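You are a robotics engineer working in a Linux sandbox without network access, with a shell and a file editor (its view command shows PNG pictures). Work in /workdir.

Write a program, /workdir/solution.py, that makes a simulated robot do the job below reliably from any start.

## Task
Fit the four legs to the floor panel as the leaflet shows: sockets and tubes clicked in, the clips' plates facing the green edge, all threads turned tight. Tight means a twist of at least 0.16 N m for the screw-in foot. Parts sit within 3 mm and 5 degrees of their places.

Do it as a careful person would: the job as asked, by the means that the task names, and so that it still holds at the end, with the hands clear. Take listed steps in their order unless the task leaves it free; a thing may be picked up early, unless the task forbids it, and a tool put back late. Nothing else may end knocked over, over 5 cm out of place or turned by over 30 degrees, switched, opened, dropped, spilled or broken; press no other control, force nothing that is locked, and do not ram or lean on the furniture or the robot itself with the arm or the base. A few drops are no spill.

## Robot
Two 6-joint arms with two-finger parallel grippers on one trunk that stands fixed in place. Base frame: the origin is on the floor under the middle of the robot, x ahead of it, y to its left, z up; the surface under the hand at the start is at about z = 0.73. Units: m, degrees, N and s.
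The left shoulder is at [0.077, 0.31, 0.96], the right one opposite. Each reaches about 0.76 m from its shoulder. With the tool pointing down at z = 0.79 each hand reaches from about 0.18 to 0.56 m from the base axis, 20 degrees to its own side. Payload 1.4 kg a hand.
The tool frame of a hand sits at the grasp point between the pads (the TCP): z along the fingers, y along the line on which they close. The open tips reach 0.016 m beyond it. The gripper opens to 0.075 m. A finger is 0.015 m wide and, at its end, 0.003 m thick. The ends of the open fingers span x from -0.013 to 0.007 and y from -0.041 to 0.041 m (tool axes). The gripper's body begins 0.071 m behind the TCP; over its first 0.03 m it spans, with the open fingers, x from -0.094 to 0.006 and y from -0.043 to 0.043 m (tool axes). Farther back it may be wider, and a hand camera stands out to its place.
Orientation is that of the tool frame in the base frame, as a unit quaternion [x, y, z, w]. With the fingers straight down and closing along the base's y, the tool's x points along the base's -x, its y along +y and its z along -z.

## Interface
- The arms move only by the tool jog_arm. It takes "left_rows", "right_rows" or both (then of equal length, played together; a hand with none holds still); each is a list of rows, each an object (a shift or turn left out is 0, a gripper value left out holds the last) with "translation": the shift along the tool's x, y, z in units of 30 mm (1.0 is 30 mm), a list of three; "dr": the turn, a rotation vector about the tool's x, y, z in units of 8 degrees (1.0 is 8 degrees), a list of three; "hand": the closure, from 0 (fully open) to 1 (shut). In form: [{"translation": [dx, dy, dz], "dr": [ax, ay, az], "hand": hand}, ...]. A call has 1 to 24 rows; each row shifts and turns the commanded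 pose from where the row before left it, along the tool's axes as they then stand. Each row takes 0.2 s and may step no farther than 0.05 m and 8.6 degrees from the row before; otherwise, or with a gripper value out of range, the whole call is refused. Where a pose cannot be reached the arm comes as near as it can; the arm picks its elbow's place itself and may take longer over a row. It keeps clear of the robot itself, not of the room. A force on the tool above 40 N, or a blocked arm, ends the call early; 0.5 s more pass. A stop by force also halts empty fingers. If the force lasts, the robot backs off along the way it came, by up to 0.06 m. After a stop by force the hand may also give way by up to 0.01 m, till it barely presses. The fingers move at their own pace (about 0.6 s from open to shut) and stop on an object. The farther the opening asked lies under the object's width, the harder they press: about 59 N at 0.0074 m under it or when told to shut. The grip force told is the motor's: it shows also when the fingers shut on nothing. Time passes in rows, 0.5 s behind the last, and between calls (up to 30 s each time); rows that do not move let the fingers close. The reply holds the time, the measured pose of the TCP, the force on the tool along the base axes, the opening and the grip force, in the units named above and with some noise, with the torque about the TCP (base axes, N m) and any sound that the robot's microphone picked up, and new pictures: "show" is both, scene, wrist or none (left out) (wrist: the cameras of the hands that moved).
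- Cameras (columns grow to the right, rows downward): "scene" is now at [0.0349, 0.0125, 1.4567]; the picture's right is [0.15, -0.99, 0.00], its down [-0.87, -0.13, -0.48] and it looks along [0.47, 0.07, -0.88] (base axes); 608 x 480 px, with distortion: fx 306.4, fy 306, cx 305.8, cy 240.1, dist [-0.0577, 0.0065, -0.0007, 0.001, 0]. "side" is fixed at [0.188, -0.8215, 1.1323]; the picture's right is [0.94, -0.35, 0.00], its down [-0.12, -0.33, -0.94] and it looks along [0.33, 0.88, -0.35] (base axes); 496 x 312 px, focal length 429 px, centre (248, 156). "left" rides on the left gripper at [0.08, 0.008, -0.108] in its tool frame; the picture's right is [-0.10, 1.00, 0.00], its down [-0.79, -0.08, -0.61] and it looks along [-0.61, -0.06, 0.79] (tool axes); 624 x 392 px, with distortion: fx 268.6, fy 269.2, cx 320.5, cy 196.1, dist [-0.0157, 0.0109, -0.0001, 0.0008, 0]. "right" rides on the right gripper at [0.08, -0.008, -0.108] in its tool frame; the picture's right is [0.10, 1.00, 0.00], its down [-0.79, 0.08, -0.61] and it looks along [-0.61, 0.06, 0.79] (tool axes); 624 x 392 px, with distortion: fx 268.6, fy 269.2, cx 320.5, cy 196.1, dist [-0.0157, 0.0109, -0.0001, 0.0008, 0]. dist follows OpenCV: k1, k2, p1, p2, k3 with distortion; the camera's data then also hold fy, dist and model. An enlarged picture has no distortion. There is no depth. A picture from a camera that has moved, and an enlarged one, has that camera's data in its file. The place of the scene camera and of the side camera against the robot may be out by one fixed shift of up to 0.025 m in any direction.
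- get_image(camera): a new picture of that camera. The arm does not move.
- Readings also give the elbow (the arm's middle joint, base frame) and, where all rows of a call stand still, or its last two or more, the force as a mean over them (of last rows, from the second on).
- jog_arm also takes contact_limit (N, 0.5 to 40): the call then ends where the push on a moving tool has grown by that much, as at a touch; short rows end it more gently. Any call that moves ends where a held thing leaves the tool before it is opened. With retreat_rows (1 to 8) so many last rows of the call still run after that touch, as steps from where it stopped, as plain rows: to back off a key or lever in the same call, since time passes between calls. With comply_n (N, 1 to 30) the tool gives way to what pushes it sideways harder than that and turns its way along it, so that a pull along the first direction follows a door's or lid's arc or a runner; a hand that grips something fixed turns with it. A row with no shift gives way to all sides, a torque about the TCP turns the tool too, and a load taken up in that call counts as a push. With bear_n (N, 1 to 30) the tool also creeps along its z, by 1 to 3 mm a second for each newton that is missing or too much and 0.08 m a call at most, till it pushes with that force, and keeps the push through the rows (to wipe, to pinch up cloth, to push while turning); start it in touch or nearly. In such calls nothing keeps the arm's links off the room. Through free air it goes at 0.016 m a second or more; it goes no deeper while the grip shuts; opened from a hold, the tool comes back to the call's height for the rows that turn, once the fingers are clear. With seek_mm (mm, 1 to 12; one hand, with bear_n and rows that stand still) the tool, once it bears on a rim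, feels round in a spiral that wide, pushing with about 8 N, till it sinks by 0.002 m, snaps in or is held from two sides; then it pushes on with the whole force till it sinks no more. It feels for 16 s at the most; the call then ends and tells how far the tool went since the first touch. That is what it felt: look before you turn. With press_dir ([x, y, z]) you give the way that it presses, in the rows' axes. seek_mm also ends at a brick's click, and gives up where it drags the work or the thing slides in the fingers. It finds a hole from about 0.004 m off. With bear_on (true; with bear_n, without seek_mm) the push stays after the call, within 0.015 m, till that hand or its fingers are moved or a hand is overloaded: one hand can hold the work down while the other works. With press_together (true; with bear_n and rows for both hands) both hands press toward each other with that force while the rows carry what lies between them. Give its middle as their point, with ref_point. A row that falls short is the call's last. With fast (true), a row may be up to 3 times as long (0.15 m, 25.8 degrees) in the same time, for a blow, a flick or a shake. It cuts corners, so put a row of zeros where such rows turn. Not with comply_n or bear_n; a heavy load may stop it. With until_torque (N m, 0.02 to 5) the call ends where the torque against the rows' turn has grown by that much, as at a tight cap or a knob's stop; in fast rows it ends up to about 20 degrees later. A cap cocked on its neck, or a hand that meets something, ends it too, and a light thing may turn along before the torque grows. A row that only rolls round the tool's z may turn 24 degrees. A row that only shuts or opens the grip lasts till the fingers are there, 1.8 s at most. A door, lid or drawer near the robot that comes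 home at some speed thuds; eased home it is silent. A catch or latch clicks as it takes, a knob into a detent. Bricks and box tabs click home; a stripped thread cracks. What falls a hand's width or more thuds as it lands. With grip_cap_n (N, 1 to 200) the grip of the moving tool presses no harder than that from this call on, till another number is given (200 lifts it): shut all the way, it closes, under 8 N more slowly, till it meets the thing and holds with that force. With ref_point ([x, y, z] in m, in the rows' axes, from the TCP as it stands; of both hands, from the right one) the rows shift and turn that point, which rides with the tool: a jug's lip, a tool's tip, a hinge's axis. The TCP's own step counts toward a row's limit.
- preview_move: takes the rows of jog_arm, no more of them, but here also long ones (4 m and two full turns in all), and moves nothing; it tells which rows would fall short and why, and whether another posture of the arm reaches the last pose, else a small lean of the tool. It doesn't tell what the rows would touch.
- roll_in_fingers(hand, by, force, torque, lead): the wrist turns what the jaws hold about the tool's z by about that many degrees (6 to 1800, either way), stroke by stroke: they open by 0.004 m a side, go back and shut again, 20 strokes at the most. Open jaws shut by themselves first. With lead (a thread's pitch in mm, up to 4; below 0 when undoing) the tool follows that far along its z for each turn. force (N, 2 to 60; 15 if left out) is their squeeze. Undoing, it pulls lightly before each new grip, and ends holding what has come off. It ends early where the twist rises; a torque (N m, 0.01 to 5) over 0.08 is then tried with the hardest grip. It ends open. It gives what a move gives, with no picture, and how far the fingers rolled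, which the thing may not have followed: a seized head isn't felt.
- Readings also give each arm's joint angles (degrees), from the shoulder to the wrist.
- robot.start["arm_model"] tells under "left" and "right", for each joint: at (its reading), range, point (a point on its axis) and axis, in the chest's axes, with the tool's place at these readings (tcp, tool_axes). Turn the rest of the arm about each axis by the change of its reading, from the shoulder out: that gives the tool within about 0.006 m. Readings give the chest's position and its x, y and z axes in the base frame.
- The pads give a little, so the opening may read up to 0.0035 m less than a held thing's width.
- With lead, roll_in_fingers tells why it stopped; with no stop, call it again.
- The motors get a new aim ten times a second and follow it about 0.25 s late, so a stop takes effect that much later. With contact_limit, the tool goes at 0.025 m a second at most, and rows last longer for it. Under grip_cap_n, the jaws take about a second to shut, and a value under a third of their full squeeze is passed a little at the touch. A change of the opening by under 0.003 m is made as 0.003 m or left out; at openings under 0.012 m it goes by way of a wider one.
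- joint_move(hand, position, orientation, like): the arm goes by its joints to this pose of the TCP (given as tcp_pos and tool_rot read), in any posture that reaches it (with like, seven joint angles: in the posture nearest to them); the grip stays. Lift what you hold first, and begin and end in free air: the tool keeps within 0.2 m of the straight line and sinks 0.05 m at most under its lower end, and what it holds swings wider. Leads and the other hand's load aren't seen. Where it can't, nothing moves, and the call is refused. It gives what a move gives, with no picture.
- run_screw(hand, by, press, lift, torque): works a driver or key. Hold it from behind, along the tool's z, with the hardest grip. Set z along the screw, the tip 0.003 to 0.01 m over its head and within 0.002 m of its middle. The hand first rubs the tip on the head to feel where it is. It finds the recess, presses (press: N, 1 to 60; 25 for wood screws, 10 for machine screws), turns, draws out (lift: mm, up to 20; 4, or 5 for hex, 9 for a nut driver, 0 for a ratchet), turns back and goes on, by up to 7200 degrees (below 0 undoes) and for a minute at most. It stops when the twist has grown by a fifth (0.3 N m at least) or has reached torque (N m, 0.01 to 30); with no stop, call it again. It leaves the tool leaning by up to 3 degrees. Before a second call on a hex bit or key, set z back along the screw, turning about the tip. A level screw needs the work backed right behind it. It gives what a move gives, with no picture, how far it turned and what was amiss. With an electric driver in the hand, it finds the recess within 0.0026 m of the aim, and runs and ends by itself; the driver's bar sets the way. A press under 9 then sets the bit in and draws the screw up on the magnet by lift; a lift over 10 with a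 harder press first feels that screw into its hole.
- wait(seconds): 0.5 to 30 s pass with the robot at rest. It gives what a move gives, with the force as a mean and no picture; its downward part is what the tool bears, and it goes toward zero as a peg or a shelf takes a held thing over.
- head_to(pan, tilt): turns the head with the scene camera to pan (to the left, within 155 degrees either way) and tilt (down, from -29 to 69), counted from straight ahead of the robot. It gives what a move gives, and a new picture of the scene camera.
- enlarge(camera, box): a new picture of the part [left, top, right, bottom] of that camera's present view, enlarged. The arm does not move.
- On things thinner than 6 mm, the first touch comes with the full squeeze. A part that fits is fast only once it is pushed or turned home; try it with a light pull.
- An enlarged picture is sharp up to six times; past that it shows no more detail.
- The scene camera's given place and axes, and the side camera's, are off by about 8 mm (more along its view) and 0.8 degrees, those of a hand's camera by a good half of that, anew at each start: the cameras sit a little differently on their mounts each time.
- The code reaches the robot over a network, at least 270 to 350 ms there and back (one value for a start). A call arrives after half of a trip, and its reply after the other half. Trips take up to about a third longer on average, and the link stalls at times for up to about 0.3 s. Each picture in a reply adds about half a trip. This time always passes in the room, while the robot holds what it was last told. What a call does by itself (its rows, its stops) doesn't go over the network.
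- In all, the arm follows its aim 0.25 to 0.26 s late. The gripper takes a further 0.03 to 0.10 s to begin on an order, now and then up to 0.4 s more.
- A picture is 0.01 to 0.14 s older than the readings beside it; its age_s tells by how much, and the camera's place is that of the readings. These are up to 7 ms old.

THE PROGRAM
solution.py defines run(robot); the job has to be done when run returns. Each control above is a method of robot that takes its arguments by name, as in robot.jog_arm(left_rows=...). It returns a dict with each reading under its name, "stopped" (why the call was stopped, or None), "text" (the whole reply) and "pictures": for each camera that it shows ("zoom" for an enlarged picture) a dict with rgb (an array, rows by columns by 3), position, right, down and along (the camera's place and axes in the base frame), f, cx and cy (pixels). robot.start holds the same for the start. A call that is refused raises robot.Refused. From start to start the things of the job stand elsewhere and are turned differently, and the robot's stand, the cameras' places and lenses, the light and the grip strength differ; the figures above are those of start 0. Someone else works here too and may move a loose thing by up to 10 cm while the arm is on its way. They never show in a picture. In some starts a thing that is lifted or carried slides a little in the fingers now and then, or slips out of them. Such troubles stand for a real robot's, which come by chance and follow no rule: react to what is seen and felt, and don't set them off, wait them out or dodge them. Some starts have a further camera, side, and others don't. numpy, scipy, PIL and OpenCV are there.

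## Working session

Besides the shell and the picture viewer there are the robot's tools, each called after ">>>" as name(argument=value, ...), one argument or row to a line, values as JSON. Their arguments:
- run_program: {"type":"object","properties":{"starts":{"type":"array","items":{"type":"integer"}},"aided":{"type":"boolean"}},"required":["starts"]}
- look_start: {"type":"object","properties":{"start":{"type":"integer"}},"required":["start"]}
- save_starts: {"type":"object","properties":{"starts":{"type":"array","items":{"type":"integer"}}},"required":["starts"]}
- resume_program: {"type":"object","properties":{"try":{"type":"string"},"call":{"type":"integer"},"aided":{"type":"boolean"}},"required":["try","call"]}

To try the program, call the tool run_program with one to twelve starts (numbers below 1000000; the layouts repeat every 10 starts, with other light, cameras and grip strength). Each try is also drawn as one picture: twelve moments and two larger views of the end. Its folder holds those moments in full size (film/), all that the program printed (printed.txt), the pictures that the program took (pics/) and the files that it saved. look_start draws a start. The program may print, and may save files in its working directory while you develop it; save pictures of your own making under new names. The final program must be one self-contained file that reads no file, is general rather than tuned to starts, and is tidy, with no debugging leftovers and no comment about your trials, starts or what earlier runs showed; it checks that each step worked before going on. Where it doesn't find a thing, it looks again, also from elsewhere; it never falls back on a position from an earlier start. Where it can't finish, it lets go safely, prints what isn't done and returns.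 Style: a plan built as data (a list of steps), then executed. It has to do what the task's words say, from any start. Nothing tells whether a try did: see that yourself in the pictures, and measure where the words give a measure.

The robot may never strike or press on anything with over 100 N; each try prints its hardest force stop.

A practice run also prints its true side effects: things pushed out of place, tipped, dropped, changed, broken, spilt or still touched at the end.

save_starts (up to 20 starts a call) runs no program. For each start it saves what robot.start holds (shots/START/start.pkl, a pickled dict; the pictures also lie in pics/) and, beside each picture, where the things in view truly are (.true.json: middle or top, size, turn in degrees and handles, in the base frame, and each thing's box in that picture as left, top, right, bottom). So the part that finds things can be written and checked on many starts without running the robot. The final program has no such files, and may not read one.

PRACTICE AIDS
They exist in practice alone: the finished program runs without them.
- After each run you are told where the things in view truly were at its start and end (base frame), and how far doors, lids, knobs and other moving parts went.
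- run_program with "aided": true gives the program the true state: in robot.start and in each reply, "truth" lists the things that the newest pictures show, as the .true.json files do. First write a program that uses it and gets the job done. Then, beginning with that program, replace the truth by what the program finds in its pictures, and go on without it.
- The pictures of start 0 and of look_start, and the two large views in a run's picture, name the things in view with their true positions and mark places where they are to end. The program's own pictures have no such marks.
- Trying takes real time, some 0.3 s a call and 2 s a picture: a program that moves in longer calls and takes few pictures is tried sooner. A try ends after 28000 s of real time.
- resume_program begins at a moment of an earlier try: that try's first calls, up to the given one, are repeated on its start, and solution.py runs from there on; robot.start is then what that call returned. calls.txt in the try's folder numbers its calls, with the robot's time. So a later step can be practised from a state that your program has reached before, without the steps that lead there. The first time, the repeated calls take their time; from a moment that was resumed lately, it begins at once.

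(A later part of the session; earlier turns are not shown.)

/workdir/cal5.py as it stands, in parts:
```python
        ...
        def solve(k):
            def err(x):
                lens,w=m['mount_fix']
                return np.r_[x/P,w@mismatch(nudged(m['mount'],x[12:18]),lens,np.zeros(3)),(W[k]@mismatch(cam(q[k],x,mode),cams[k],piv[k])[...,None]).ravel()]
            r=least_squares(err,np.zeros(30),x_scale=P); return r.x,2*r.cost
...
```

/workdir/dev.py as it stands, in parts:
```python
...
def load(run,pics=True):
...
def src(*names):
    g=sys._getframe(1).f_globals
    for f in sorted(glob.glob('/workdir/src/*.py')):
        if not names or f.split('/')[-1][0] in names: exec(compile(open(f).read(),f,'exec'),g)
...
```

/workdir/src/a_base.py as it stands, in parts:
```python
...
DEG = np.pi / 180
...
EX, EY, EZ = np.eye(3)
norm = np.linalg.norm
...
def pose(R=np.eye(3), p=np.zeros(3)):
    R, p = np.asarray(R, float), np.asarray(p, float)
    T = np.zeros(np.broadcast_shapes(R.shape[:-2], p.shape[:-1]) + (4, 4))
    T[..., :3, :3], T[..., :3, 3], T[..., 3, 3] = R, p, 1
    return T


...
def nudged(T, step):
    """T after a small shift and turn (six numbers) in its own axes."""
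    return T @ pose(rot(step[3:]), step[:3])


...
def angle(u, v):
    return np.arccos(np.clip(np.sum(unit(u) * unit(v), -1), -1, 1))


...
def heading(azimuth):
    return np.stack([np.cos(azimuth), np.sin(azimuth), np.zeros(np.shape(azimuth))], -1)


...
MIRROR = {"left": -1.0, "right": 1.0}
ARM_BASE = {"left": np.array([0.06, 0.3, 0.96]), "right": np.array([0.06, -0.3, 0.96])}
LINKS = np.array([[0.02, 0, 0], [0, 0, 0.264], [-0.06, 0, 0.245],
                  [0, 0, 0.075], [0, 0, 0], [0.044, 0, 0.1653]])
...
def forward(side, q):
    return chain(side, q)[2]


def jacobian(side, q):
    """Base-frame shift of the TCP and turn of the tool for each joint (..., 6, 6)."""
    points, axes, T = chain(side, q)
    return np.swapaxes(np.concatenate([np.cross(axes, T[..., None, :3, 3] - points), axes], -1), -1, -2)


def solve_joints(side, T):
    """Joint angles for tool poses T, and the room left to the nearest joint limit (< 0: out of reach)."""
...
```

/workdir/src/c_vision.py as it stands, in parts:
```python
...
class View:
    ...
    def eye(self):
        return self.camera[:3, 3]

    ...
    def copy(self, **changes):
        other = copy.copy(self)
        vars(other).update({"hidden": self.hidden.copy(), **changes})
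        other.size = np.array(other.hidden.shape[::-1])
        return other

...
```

```bash
cd /workdir; cat > t.py <<'E'
from dev import *
src('a')
L=load('016_start4',False)
K=np.array([80,80,80,10,10,10.])
def Q(r,side):
    j, m = np.radians(r[f"{side}_joint angles"]), MIRROR[side]
    q = np.array([m * j[0], j[1], j[3], j[4], m * (j[5] - np.pi / 2), m * j[6]])
    miss = r[f"{side}_tcp_pos"] - forward(side, q)[:3, 3]
    q[:3] += np.linalg.lstsq(jacobian(side, q)[:3, :3], miss, rcond=0.02)[0]
    return q
side='left'; T=None; lastq=None; lasta=None
for n,name,k,r in L:
    if name=='joint_move' and k['hand']==side: T=pose(Rotation.from_quat(k['orientation']).as_matrix(),k['position'])
    if name=='jog_arm' and side+'_rows' in k:
        for row in k[side+'_rows']: T=nudged(T,np.r_[np.array(row['translation'])*.03,np.array(row['dr'])*8*DEG])
        a=solve_joints(side,T)[0]; q=Q(r,side)
        W=np.r_[r[side+'_wrist_force'],r[side+'_torque']]
        if 18<=n<=44 or 61<=n<=82 or 95<n<107 or 119<n<129: print(n,len(k[side+'_rows']),'q',(q[1:4]/DEG).round(1),'dq',((q-lastq)/DEG)[1:4].round(2),'lag',((a-q)/DEG)[1:4].round(2),'F',(-jacobian(side,q).T@W/K/DEG)[1:4].round(2),r[side+'_joint angles'][2])
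        lastq,lasta=q,a
    elif name=='joint_move' and k['hand']==side: lastq=Q(r,side)
E
python t.py
```

```text
18 17 q [32.1 73.1 75. ] dq [ 29.16 -23.23   3.5 ] lag [ 1.41 -0.91  0.17] F [ -0.64  -1.74 -10.69] 0.0
19 11 q [38.9 67.7 72.1] dq [ 6.81 -5.48 -2.9 ] lag [ 1.3  -0.92 -0.65] F [-0.17 -0.95 -7.11] 0.0
20 17 q [33.  75.9 68.6] dq [-5.93  8.22 -3.5 ] lag [-1.9   0.97 -0.54] F [0.48 1.29 7.53] 0.0
21 13 q [34.  71.3 48.2] dq [  0.95  -4.6  -20.4 ] lag [ 0.83 -0.21 -0.86] F [ 0.22 -0.48 -5.17] 0.0
22 10 q [ 24.6 114.6  35.8] dq [ -9.4  43.3 -12.4] lag [-1.52  0.67 -0.61] F [0.04 0.98 6.08] 0.0
24 4 q [ 26.5 116.1  32.1] dq [ 1.96  1.56 -3.7 ] lag [0.91 0.07 0.08] F [ 0.42  0.16 -0.98] 0.0
25 6 q [ 31.2 117.1  26.6] dq [ 4.68  0.94 -5.5 ] lag [ 0.81  0.4  -0.43] F [ 0.36  0.07 -0.9 ] 0.0
26 3 q [ 31.1 117.   25.8] dq [-0.08 -0.02 -0.8 ] lag [-0.06  0.02 -0.14] F [0.02 0.25 1.37] 0.0
27 3 q [ 31.2 117.   25.8] dq [ 0.04 -0.04  0.  ] lag [-0.1   0.06 -0.14] F [-0.24 -0.28 -1.03] 0.0
28 4 q [ 25.7 114.3  34.5] dq [-5.46 -2.74  8.7 ] lag [-1.34 -0.39  0.67] F [-0.64 -0.67 -1.28] 0.0
29 18 q [67.3 38.2 52.3] dq [ 41.61 -76.05  17.8 ] lag [ 1.6  -1.62  1.33] F [ -1.21  -2.02 -15.36] 0.0
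31 2 q [67.9 40.3 50.1] dq [ 0.54  2.13 -2.2 ] lag [ 1.2   0.39 -1.09] F [ 0.66  0.15 -1.97] 0.0
32 3 q [67.6 40.3 49.5] dq [-0.21 -0.04 -0.6 ] lag [-1.96  1.43 -1.79] F [-1.1  -1.11 -6.12] 0.0
33 3 q [67.7 39.5 49.4] dq [ 0.07 -0.82 -0.1 ] lag [-0.33  0.94 -1.4 ] F [-0.76 -1.25 -9.55] 0.0
34 3 q [67.6 40.5 48.6] dq [-0.12  1.03 -0.8 ] lag [-1.99  1.47 -1.37] F [0.38 0.99 8.36] 0.0
35 3 q [67.7 41.  48.3] dq [ 0.16  0.51 -0.3 ] lag [-0.45 -0.29  0.04] F [0.7  1.   6.96] 0.0
36 2 q [67.7 41.  48.3] dq [0. 0. 0.] lag [-0.45 -0.29  0.04] F [0.16 0.61 5.49] 0.0
38 3 q [67.5 40.2 49.1] dq [-0.2 -0.8  0.8] lag [-0.1  -0.88  0.59] F [-1.15 -1.45 -9.34] 0.0
39 3 q [67.6 40.1 49.2] dq [ 0.08 -0.17  0.1 ] lag [-0.37  0.36 -1.36] F [-0.32 -0.5  -3.78] 0.0
40 3 q [67.6 40.1 48.7] dq [-0.02  0.07 -0.5 ] lag [-0.27  0.12 -0.84] F [0.35 0.61 4.52] 0.0
41 3 q [67.6 40.9 48.5] dq [-0.01  0.75 -0.2 ] lag [-0.29 -0.56  1.13] F [0.77 1.28 9.59] 0.0
42 3 q [67.6 40.6 49.2] dq [ 0.03 -0.29  0.7 ] lag [-0.32 -1.31  0.69] F [-0.95 -1.08 -6.41] 0.0
43 6 q [67.8 41.1 49. ] dq [ 0.2   0.47 -0.2 ] lag [ 1.82 -0.39  0.05] F [ 0.86  0.15 -2.95] 0.0
44 4 q [68.  41.2 48.9] dq [ 0.12  0.1  -0.1 ] lag [ 3.73  2.17 -1.7 ] F [4.37 2.63 5.06] 0.0
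61 14 q [54.5 61.3 63.1] dq [-4.47 10.82 15.3 ] lag [-1.84  0.46  0.6 ] F [-0.21  0.52  6.  ] 0.0
63 4 q [54.9 64.1 59. ] dq [ 0.39  2.78 -4.1 ] lag [ 1.19  0.65 -0.65] F [ 0.62  0.15 -1.98] 0.0
64 6 q [56.9 67.1 53.8] dq [ 2.03  3.05 -5.2 ] lag [ 1.69 -0.11 -0.27] F [ 0.31 -0.01 -1.73] 0.0
65 3 q [57.  66.4 54.6] dq [ 0.02 -0.7   0.8 ] lag [ 1.67 -1.54  0.72] F [ -0.88  -1.86 -11.74] 0.0
66 3 q [57.  66.2 54.7] dq [ 0.07 -0.27  0.1 ] lag [ 1.6  -1.27  0.62] F [ -0.66  -1.63 -10.79] 0.0
67 4 q [54.2 61.7 61. ] dq [-2.8  -4.48  6.3 ] lag [-1.69 -0.67  1.01] F [-0.44 -0.16  1.06] 0.0
68 10 q [64.2 43.  71.5] dq [  9.98 -18.7   10.5 ] lag [ 1.08 -0.04  0.1 ] F [ -0.92  -1.83 -14.14] 0.0
70 2 q [65.  46.  67.8] dq [ 0.79  2.99 -3.7 ] lag [ 0.49  1.98 -1.64] F [ 0.61  0.3  -0.35] 0.0
71 3 q [64.4 46.8 66.4] dq [-0.63  0.77 -1.4 ] lag [-2.72  2.14 -1.51] F [0.1  0.79 7.48] 0.0
72 3 q [64.3 46.8 66.4] dq [-0.03  0.    0.  ] lag [-2.99  2.38 -1.7 ] F [0.19 0.87 7.77] 0.0
73 3 q [64.4 46.8 67.2] dq [0.09 0.   0.8 ] lag [-0.62  0.1   0.2 ] F [-0.9  -0.87 -3.9 ] 0.0
74 3 q [63.7 47.  66. ] dq [-0.77  0.23 -1.2 ] lag [-2.6   2.16 -1.48] F [ 0.85  1.87 14.29] 0.0
75 2 q [63.6 47.1 65.9] dq [-0.05  0.1  -0.1 ] lag [-2.55  2.06 -1.38] F [ 0.82  1.89 14.69] 0.0
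77 3 q [63.6 46.7 67. ] dq [-0.01 -0.38  1.1 ] lag [-0.53  0.48 -0.27] F [-0.7  -1.14 -7.71] 0.0
78 3 q [64.1 46.6 65.5] dq [ 0.49 -0.16 -1.5 ] lag [ 1.37  0.25 -0.42] F [ 0.52 -0.07 -3.6 ] 0.0
79 3 q [64.  46.6 66.3] dq [-0.13  0.06  0.8 ] lag [-0.43  0.04  0.58] F [0.1  0.29 2.46] 0.0
80 3 q [64.  46.6 66.3] dq [0.   0.02 0.  ] lag [-0.57  0.08  0.66] F [-0.09  0.07  1.33] 0.0
81 3 q [64.  46.7 66.3] dq [0.01 0.08 0.  ] lag [-0.58  0.02  0.74] F [0.4  1.06 8.68] 0.0
82 6 q [65.2 47.5 65.6] dq [ 1.21  0.82 -0.7 ] lag [ 1.27 -0.72  0.42] F [ -1.29  -1.97 -12.89] 0.0
96 3 q [43.1 91.9 42.7] dq [-0.01  0.    0.  ] lag [-0.4  -0.54  0.18] F [-0.13 -0.34 -1.78] 0.0
97 4 q [38.4 89.5 48.9] dq [-4.63 -2.39  6.2 ] lag [-1.63 -0.74  0.9 ] F [-0.79 -0.38  1.22] 0.0
98 20 q [58.  55.6 64.5] dq [ 19.55 -33.97  15.6 ] lag [ 1.14  0.59 -0.6 ] F [ 0.37  0.17 -0.51] 0.0
100 2 q [59.3 56.2 62.7] dq [ 1.34  0.69 -1.8 ] lag [ 1.19  0.34 -0.55] F [ 0.06 -0.07 -1.12] 0.0
101 3 q [58.2 56.2 61.6] dq [-1.11 -0.1  -1.1 ] lag [-2.01  0.34 -0.89] F [-0.39  0.42  5.79] 0.0
102 3 q [59.3 56.2 62. ] dq [1.04 0.02 0.4 ] lag [0.9  0.23 0.32] F [-0.25 -0.83 -6.4 ] 0.0
103 3 q [58.5 56.1 62. ] dq [-0.77 -0.07  0.  ] lag [-2.08  0.31 -0.35] F [-0.4   0.43  6.18] 0.0
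104 2 q [58.5 56.1 62. ] dq [-0.03  0.02  0.  ] lag [-2.05  0.29 -0.35] F [-0.36  0.56  7.15] 0.0
106 6 q [59.3 56.6 61.7] dq [ 0.86  0.49 -0.3 ] lag [ 1.54 -0.24 -0.05] F [ 0.16 -0.69 -7.29] 0.0
120 3 q [ 12.  155.5   1.9] dq [ 0.08 -0.05 -0.4 ] lag [-0.07  0.21 -0.5 ] F [-0.01  0.04 -0.01] 0.0
121 4 q [  0.3 152.5  15.8] dq [-11.66  -2.97  13.9 ] lag [-0.34 -0.7   1.05] F [-0.28 -0.19  0.73] 0.0
122 18 q [41.2 92.5 58. ] dq [ 40.89 -59.99  42.2 ] lag [ 1.01  0.27 -0.02] F [ 0.13 -0.06 -1.41] 0.0
124 2 q [41.6 95.  55.1] dq [ 0.37  2.51 -2.9 ] lag [ 1.27 -0.03 -0.62] F [ 0.41  0.03 -2.22] 0.0
125 3 q [41.5 94.3 53.9] dq [-0.09 -0.73 -1.2 ] lag [-0.3  -1.   -0.63] F [-0.56 -0.63 -1.82] 0.0
126 2 q [41.5 94.3 53.9] dq [ 0.01 -0.02  0.  ] lag [-0.31 -0.98 -0.63] F [-0.2  -0.27 -1.19] 0.0
128 6 q [42.5 94.4 53.8] dq [ 1.04  0.16 -0.1 ] lag [ 1.36  0.14 -0.19] F [ 0.37 -0.14 -3.24] 0.0
```

```bash
cd /workdir; export OMP_NUM_THREADS=1 OPENBLAS_NUM_THREADS=1; cat > ik1.py <<'E'
from dev import *
src('a')
K=np.array([80,80,80,10,10,10.])
def Q(r,side):
    j, m = np.radians(r[f"{side}_joint angles"]), MIRROR[side]
    q = np.array([m * j[0], j[1], j[3], j[4], m * (j[5] - np.pi / 2), m * j[6]])
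    miss = r[f"{side}_tcp_pos"] - forward(side, q)[:3, 3]
    q[:3] += np.linalg.lstsq(jacobian(side, q)[:3, :3], miss, rcond=0.02)[0]
    return q
def series(run,side,upto=1e9):
    T=None; out=[]
    for n,name,k,r in load(run,False):
        if n>upto: break
        if name=='joint_move' and k['hand']==side: T=pose(Rotation.from_quat(k['orientation']).as_matrix(),k['position']); out.append((n,'jump',[T],Q(r,side),np.r_[r[side+'_wrist_force'],r[side+'_torque']]))
        if name=='jog_arm' and side+'_rows' in k and T is not None:
            if r['stopped'] or any('reach' in kk for kk in r) or 'bear_n' in k: T=None; continue
            Ts=[]
            for row in k[side+'_rows']: T=nudged(T,np.r_[np.array(row.get('translation',[0,0,0]))*.03,np.array(row.get('dr',[0,0,0]))*8*DEG]); Ts.append(T)
            out.append((n,'jog',Ts,Q(r,side),np.r_[r[side+'_wrist_force'],r[side+'_torque']]))
    return out
if __name__=='__main__':
    S=series('016_start4','left',139)
    S=[s for s in S if not(43<=s[0]<=45 or 53<=s[0]<=58 or 82<=s[0]<=86 or 106<=s[0]<=110 or 128<=s[0]<=137)]
    for name,w,lam in [('force only',0,0),('force only',0,.05),('force only',0,.1),('exact',1,0),('d',1,.05),('d',1,.1),('d',.1,.05),('d',.1,.1),('d',.03,.03),('d',.05,.02)]:
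        res=[];es=[];tq=[]
        for n,_,Ts,q,W in S:
            J=jacobian('left',q); lag=solve_joints('left',Ts[-1])[0]-q
            D=np.diag([1,1,1,w,w,w]); A=D@J; M=D@np.linalg.pinv(A@A.T+lam**2*np.eye(6))@A*K
            N=np.linalg.solve(J,np.r_[0,0,0,heading(q[0]+np.pi/2)])*DEG
            a=(M@N)[:3]; b=W[:3]+(M@lag)[:3]; e=a@b/(a@a); res.append(b-e*a); es.append(e); tq.append((W[3:],-(M@(lag-e*N))[3:]))
        tq=np.array(tq)
        print(name,w,lam,'res',np.std(res,0),'e sd %.2f'%np.std(es),'torque sd',tq[:,0].std(0),tq[:,1].std(0),[np.corrcoef(tq[:,0,i],tq[:,1,i]+1e-9*np.arange(len(tq)))[0,1].round(2) for i in range(3)])
E
python ik1.py
```

```text
force only 0 0 res [1.4508 1.1912 2.9655] e sd 0.40 torque sd [0.048  0.0476 0.0377] [0. 0. 0.] [np.float64(0.11), np.float64(-0.16), np.float64(-0.1)]
force only 0 0.05 res [1.4258 1.1708 2.9454] e sd 0.40 torque sd [0.048  0.0476 0.0377] [0. 0. 0.] [np.float64(0.11), np.float64(-0.16), np.float64(-0.1)]
force only 0 0.1 res [1.355  1.1145 2.8858] e sd 0.40 torque sd [0.048  0.0476 0.0377] [0. 0. 0.] [np.float64(0.11), np.float64(-0.16), np.float64(-0.1)]
exact 1 0 res [0.555  0.9601 1.7198] e sd 0.33 torque sd [0.048  0.0476 0.0377] [0.5976 1.0334 0.1451] [np.float64(0.1), np.float64(0.3), np.float64(0.45)]
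d 1 0.05 res [0.5055 0.8488 1.6423] e sd 0.31 torque sd [0.048  0.0476 0.0377] [0.5626 0.9832 0.1409] [np.float64(0.11), np.float64(0.3), np.float64(0.42)]
d 1 0.1 res [0.4135 0.6987 1.5952] e sd 0.28 torque sd [0.048  0.0476 0.0377] [0.4676 0.8438 0.1381] [np.float64(0.12), np.float64(0.29), np.float64(0.36)]
d 0.1 0.05 res [0.4226 0.8844 2.1115] e sd 0.28 torque sd [0.048  0.0476 0.0377] [0.3594 0.6416 0.0966] [np.float64(0.15), np.float64(0.33), np.float64(0.47)]
d 0.1 0.1 res [0.7342 0.8859 2.5501] e sd 0.35 torque sd [0.048  0.0476 0.0377] [0.1579 0.2799 0.0483] [np.float64(0.19), np.float64(0.33), np.float64(0.41)]
d 0.03 0.03 res [0.778  0.997  2.6369] e sd 0.33 torque sd [0.048  0.0476 0.0377] [0.1758 0.3057 0.0455] [np.float64(0.2), np.float64(0.37), np.float64(0.52)]
d 0.05 0.02 res [0.4256 0.9563 1.9936] e sd 0.29 torque sd [0.048  0.0476 0.0377] [0.4328 0.7633 0.1134] [np.float64(0.13), np.float64(0.32), np.float64(0.48)]
```

```bash
cd /workdir; cat > t.py <<'E'
from dev import *
src('a')
L=load('016_start4',False)
for n,name,k,r in L:
    if name=='jog_arm' and (36<=n<=42 or 70<=n<=81):
        R=Rotation.from_quat(r['left_tool_rot']).as_matrix()
        print(n,r['time'],r['left_joint angles'],r['left_tcp_pos'],'lean %.2f'%(angle(R[:,2],-EZ)/DEG),r['left_wrist_force'],r['left_torque'],(np.array(k['left_rows'][0]['translation'])*30).round(1),(np.array(k['left_rows'][0]['dr'])*8).round(2))
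E
python t.py
```

```text
36 84.5 [38.3, 67.7, 0.0, 41.1, 48.3, 92.1, -0.6] [0.51, -0.0477, 0.7996] lean 23.03 [3.4, -2.6, -0.8] [-0.02, 0.04, -0.02] [0. 0. 0.] [0. 0. 0.]
38 86.7 [38.2, 67.6, 0.0, 40.1, 49.1, 91.4, -0.6] [0.5104, -0.0485, 0.8049] lean 23.20 [-5.1, 4.6, -1.1] [-0.01, -0.07, 0.03] [-2.  -0.8 -4.1] [ 1.59  0.11 -0.37]
39 88.1 [38.4, 67.7, 0.0, 40.0, 49.2, 92.0, -0.6] [0.5104, -0.0487, 0.805] lean 23.19 [-2.0, 1.5, 0.0] [-0.01, 0.09, -0.03] [-2.4 -0.8  3.1] [-1.51 -0.98  0.49]
40 89.5 [38.3, 67.6, 0.0, 40.0, 48.7, 91.5, -0.6] [0.5115, -0.0503, 0.8053] lean 23.57 [2.7, -2.4, 0.0] [0.06, 0.04, 0.01] [-0.4  0.5  0.2] [ 1.41 -0.06 -0.47]
41 90.9 [38.2, 67.6, 0.0, 40.8, 48.5, 91.2, -0.6] [0.5093, -0.049, 0.8015] lean 23.01 [4.6, -5.4, -0.1] [-0.01, -0.02, 0.06] [ 7.7  0.2 -1.4] [ 0.2   1.81 -0.05]
42 92.4 [38.6, 67.6, 0.0, 40.6, 49.2, 92.0, -0.6] [0.5071, -0.0491, 0.8022] lean 22.68 [-3.4, 3.3, -1.2] [-0.06, -0.04, -0.02] [-5.3 -1.2 -3.8] [-1.62 -0.78  0.6 ]
70 138.0 [17.9, 65.0, 0.0, 46.0, 67.8, 90.5, -0.9] [0.5085, 0.1574, 0.7987] lean 1.31 [0.3, 0.3, 1.9] [0.02, 0.03, 0.04] [ 2.6  2.5 16.8] [ 0.19  0.17 -0.31]
71 139.4 [18.1, 64.4, 0.0, 46.7, 66.4, 90.9, -0.8] [0.5122, 0.1559, 0.7999] lean 2.70 [4.9, -2.0, -1.5] [-0.05, 0.04, -0.02] [-11.8  -0.5 -26. ] [-1.25 -4.16 -0.27]
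72 140.8 [18.1, 64.4, 0.0, 46.7, 66.4, 90.9, -0.8] [0.5122, 0.1557, 0.8001] lean 2.68 [5.1, -2.2, -1.3] [0.02, 0.02, 0.01] [-0.6 -2.3 -1.3] [ 0.3  -0.25  0.06]
73 142.3 [18.1, 64.4, 0.0, 46.7, 67.2, 91.3, -0.8] [0.5091, 0.1579, 0.7999] lean 2.10 [-2.8, 1.6, -1.7] [-0.03, -0.01, 0.02] [7.9 1.4 8.7] [-0.58  2.89  0.09]
74 143.7 [18.2, 63.7, 0.0, 47.0, 66.0, 91.2, -0.8] [0.5145, 0.1548, 0.8044] lean 3.51 [10.3, -2.3, -0.8] [0.06, 0.06, 0.0] [ -8.9  -2.3 -11.3] [ 0.88 -3.35 -0.06]
75 145.0 [18.2, 63.6, 0.0, 47.1, 65.9, 91.2, -0.8] [0.5146, 0.1548, 0.8044] lean 3.60 [10.2, -3.1, -1.0] [0.04, 0.04, -0.02] [0. 0. 0.] [0. 0. 0.]
77 147.2 [18.2, 63.6, 0.0, 46.7, 67.0, 90.8, -0.8] [0.5115, 0.1544, 0.8065] lean 2.89 [-5.5, 1.7, -0.3] [0.06, -0.06, -0.05] [ 5.8 -2.4  6.8] [0.47 2.24 0.13]
78 148.6 [18.2, 64.1, 0.0, 46.6, 65.5, 90.9, -0.8] [0.517, 0.1527, 0.8024] lean 3.90 [-1.8, 1.4, 2.4] [0.04, 0.03, -0.05] [-1.1  1.3 18.6] [-0.53  0.37  0.03]
79 150.0 [18.3, 64.0, 0.0, 46.6, 66.3, 90.8, -0.8] [0.5137, 0.1533, 0.8036] lean 3.23 [1.5, -0.6, -0.3] [0.03, -0.04, -0.05] [  0.6  -1.3 -17. ] [ 0.47 -0.29  0.02]
80 151.4 [18.2, 64.0, 0.0, 46.6, 66.3, 90.8, -0.8] [0.5137, 0.1536, 0.8035] lean 3.23 [0.7, -0.1, -0.6] [-0.02, -0.04, 0.0] [ 0.2  1.2 -0.9] [-0.47  0.01  0.02]
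81 152.9 [18.2, 64.0, 0.0, 46.7, 66.3, 90.8, -0.8] [0.5133, 0.1537, 0.8031] lean 3.11 [5.8, -1.8, -0.9] [0.01, -0.02, 0.02] [0.5 0.3 0. ] [-0.    0.11 -0.03]
```

```bash
cd /workdir; export OMP_NUM_THREADS=1 OPENBLAS_NUM_THREADS=1; ls runs; cat > ik2.py <<'E'
from ik1 import *
import math,time
def FJ(side,q):
    # fast fk+jacobian
    R=np.eye(3); p=ARM_BASE[side].copy(); P=np.empty((6,3)); A=np.empty((6,3))
    for i,ax in enumerate((2,1,1,1,0,2)):
        P[i]=p; A[i]=R[:,ax]; c,s=math.cos(q[i]),math.sin(q[i])
        M=np.array([[c,-s,0],[s,c,0],[0,0,1]]) if ax==2 else np.array([[c,0,s],[0,1,0],[-s,0,c]]) if ax==1 else np.array([[1,0,0],[0,c,-s],[0,s,c]])
        R=R@M; p=p+R@LINKS[i]
    d=p-P; J=np.empty((6,6)); J[0]=A[:,1]*d[:,2]-A[:,2]*d[:,1]; J[1]=A[:,2]*d[:,0]-A[:,0]*d[:,2]; J[2]=A[:,0]*d[:,1]-A[:,1]*d[:,0]; J[3:]=A.T
    return p,R,J
def ik(side,q,T,w,lam,tp,tr,its):
    for i in range(its):
        p,R,J=FJ(side,q); D=T[:3,:3]@R.T; e=np.r_[T[:3,3]-p,(D[2,1]-D[1,2])/2,(D[0,2]-D[2,0])/2,(D[1,0]-D[0,1])/2]
        if norm(e[:3])<tp and norm(e[3:])<tr: break
        e[3:]*=w; J[3:]*=w; q=q+J.T@np.linalg.solve(J@J.T+lam*lam*np.eye(6),e)
    return q
def aims(side,S,par):
    out=[]; a=None
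    for n,kind,Ts,q,W in S:
        if kind=='jump' or par is None: A=solve_joints(side,np.array(Ts))[0]
        else:
            A=[]; skip=max(0,len(Ts)-7)
            if skip: a=solve_joints(side,Ts[skip-1])[0]
            A=list(solve_joints(side,np.array(Ts))[0][:skip])
            for T in Ts[skip:]: a=ik(side,a,T,*par); A.append(a)
        a=A[-1]; out.append(np.array(A))
    return out
def score(side,S,As,bad):
    best=[]
    for j in (1,2,3):
        f=np.arange(0.1,2.6,.1)*DEG; B,F=np.meshgrid(f,f); err=0; c=0
        for i in range(1,len(S)):
            if S[i][1]=='jump' or bad(S[i][0]): continue
            q=S[i][3]; wt=np.clip((.264*np.sin(q[1])+.252*np.sin(q[1]+q[2]-14*DEG))/.4,.4,1.5) if j==1 else 1
            x=np.full(B.shape,S[i-1][3][j])
            for a in As[i][:,j]: x=np.clip(x,a-F*wt,a+B*wt)
            err=err+abs(x-q[j]); c+=1
        k=np.unravel_index(err.argmin(),err.shape); best.append((err[k]/c/DEG,B[k]/DEG,F[k]/DEG))
    return np.array(best)
if __name__=='__main__':
    side='left'; S=series('016_start4',side,139)
    bad=lambda n:(43<=n<=45 or 53<=n<=58 or 82<=n<=86 or 106<=n<=110 or 128<=n<=137)
    print('exact',score(side,S,aims(side,S,None),bad).ravel())
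    R=[]
    for w,lam,(tp,tr),its in itertools.product((1,.3,.1),(.02,.05,.1),((1e-5,1e-4),(.0005,.005),(.001,.01),(.002,.02),(.003,.03)),(1,3,40)):
        if tp<1e-4 and its==40: continue
        b=score(side,S,aims(side,S,(w,lam,tp,tr,its)),bad); R.append((b[:,0].sum(),w,lam,tp,tr,its,b.ravel()))
    for r in sorted(R,key=lambda r:r[0])[:14]: print('%.3f'%r[0],*r[1:])
E
time python ik2.py
```

```text
002_start0
003_start0
004_start0
004_start1
004_start2
005_start3
005_start4
005_start5
005_start6
005_start7
005_start8
005_start9
006_start7
007_start6
008_start14
008_start24
008_start4
009_start4
010_start8
011_start8
012_start4
013_start4
014_start4
015_start4
016_start4
exact [0.1835 1.7    1.1    0.3663 0.9    0.7    0.3145 0.8    0.6   ]
0.783 1 0.05 0.003 0.03 3 [0.1742 1.7    1.1    0.3317 0.5    0.5    0.2768 0.5    0.4   ]
0.783 1 0.05 0.003 0.03 40 [0.1742 1.7    1.1    0.3317 0.5    0.5    0.2768 0.5    0.4   ]
0.783 1 0.05 0.001 0.01 40 [0.165  1.7    1.1    0.3196 0.6    0.6    0.2985 0.7    0.5   ]
0.783 1 0.05 0.001 0.01 3 [0.165  1.7    1.1    0.3198 0.6    0.6    0.2985 0.7    0.5   ]
0.800 0.3 0.05 0.0005 0.005 40 [0.1678 1.7    1.1    0.3298 0.7    0.5    0.3022 0.7    0.5   ]
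0.802 0.3 0.05 0.0005 0.005 3 [0.1677 1.7    1.1    0.3325 0.7    0.5    0.3022 0.6    0.5   ]
0.804 1 0.1 0.0005 0.005 40 [0.1705 1.7    1.1    0.3381 0.7    0.5    0.2954 0.7    0.5   ]
0.812 1 0.05 0.0005 0.005 3 [0.1699 1.7    1.1    0.3415 0.7    0.6    0.3002 0.7    0.5   ]
0.812 0.1 0.02 0.0005 0.005 3 [0.1647 1.8    1.1    0.3391 0.5    0.5    0.3087 0.6    0.4   ]
0.812 0.1 0.02 0.0005 0.005 40 [0.1647 1.8    1.1    0.3391 0.5    0.5    0.3087 0.6    0.4   ]
0.814 1 0.05 0.002 0.02 3 [0.1799 1.8    1.1    0.3475 0.5    0.5    0.2871 0.5    0.4   ]
0.814 1 0.05 0.002 0.02 40 [0.1799 1.8    1.1    0.3475 0.5    0.5    0.2871 0.5    0.4   ]
0.815 1 0.05 0.0005 0.005 40 [0.1703 1.7    1.1    0.3432 0.7    0.6    0.3011 0.7    0.5   ]
0.817 0.3 0.02 0.0005 0.005 3 [0.1652 1.7    1.1    0.3494 0.7    0.7    0.3025 0.8    0.5   ]
real	0m6.735s
user	0m6.688s
sys	0m0.040s
```

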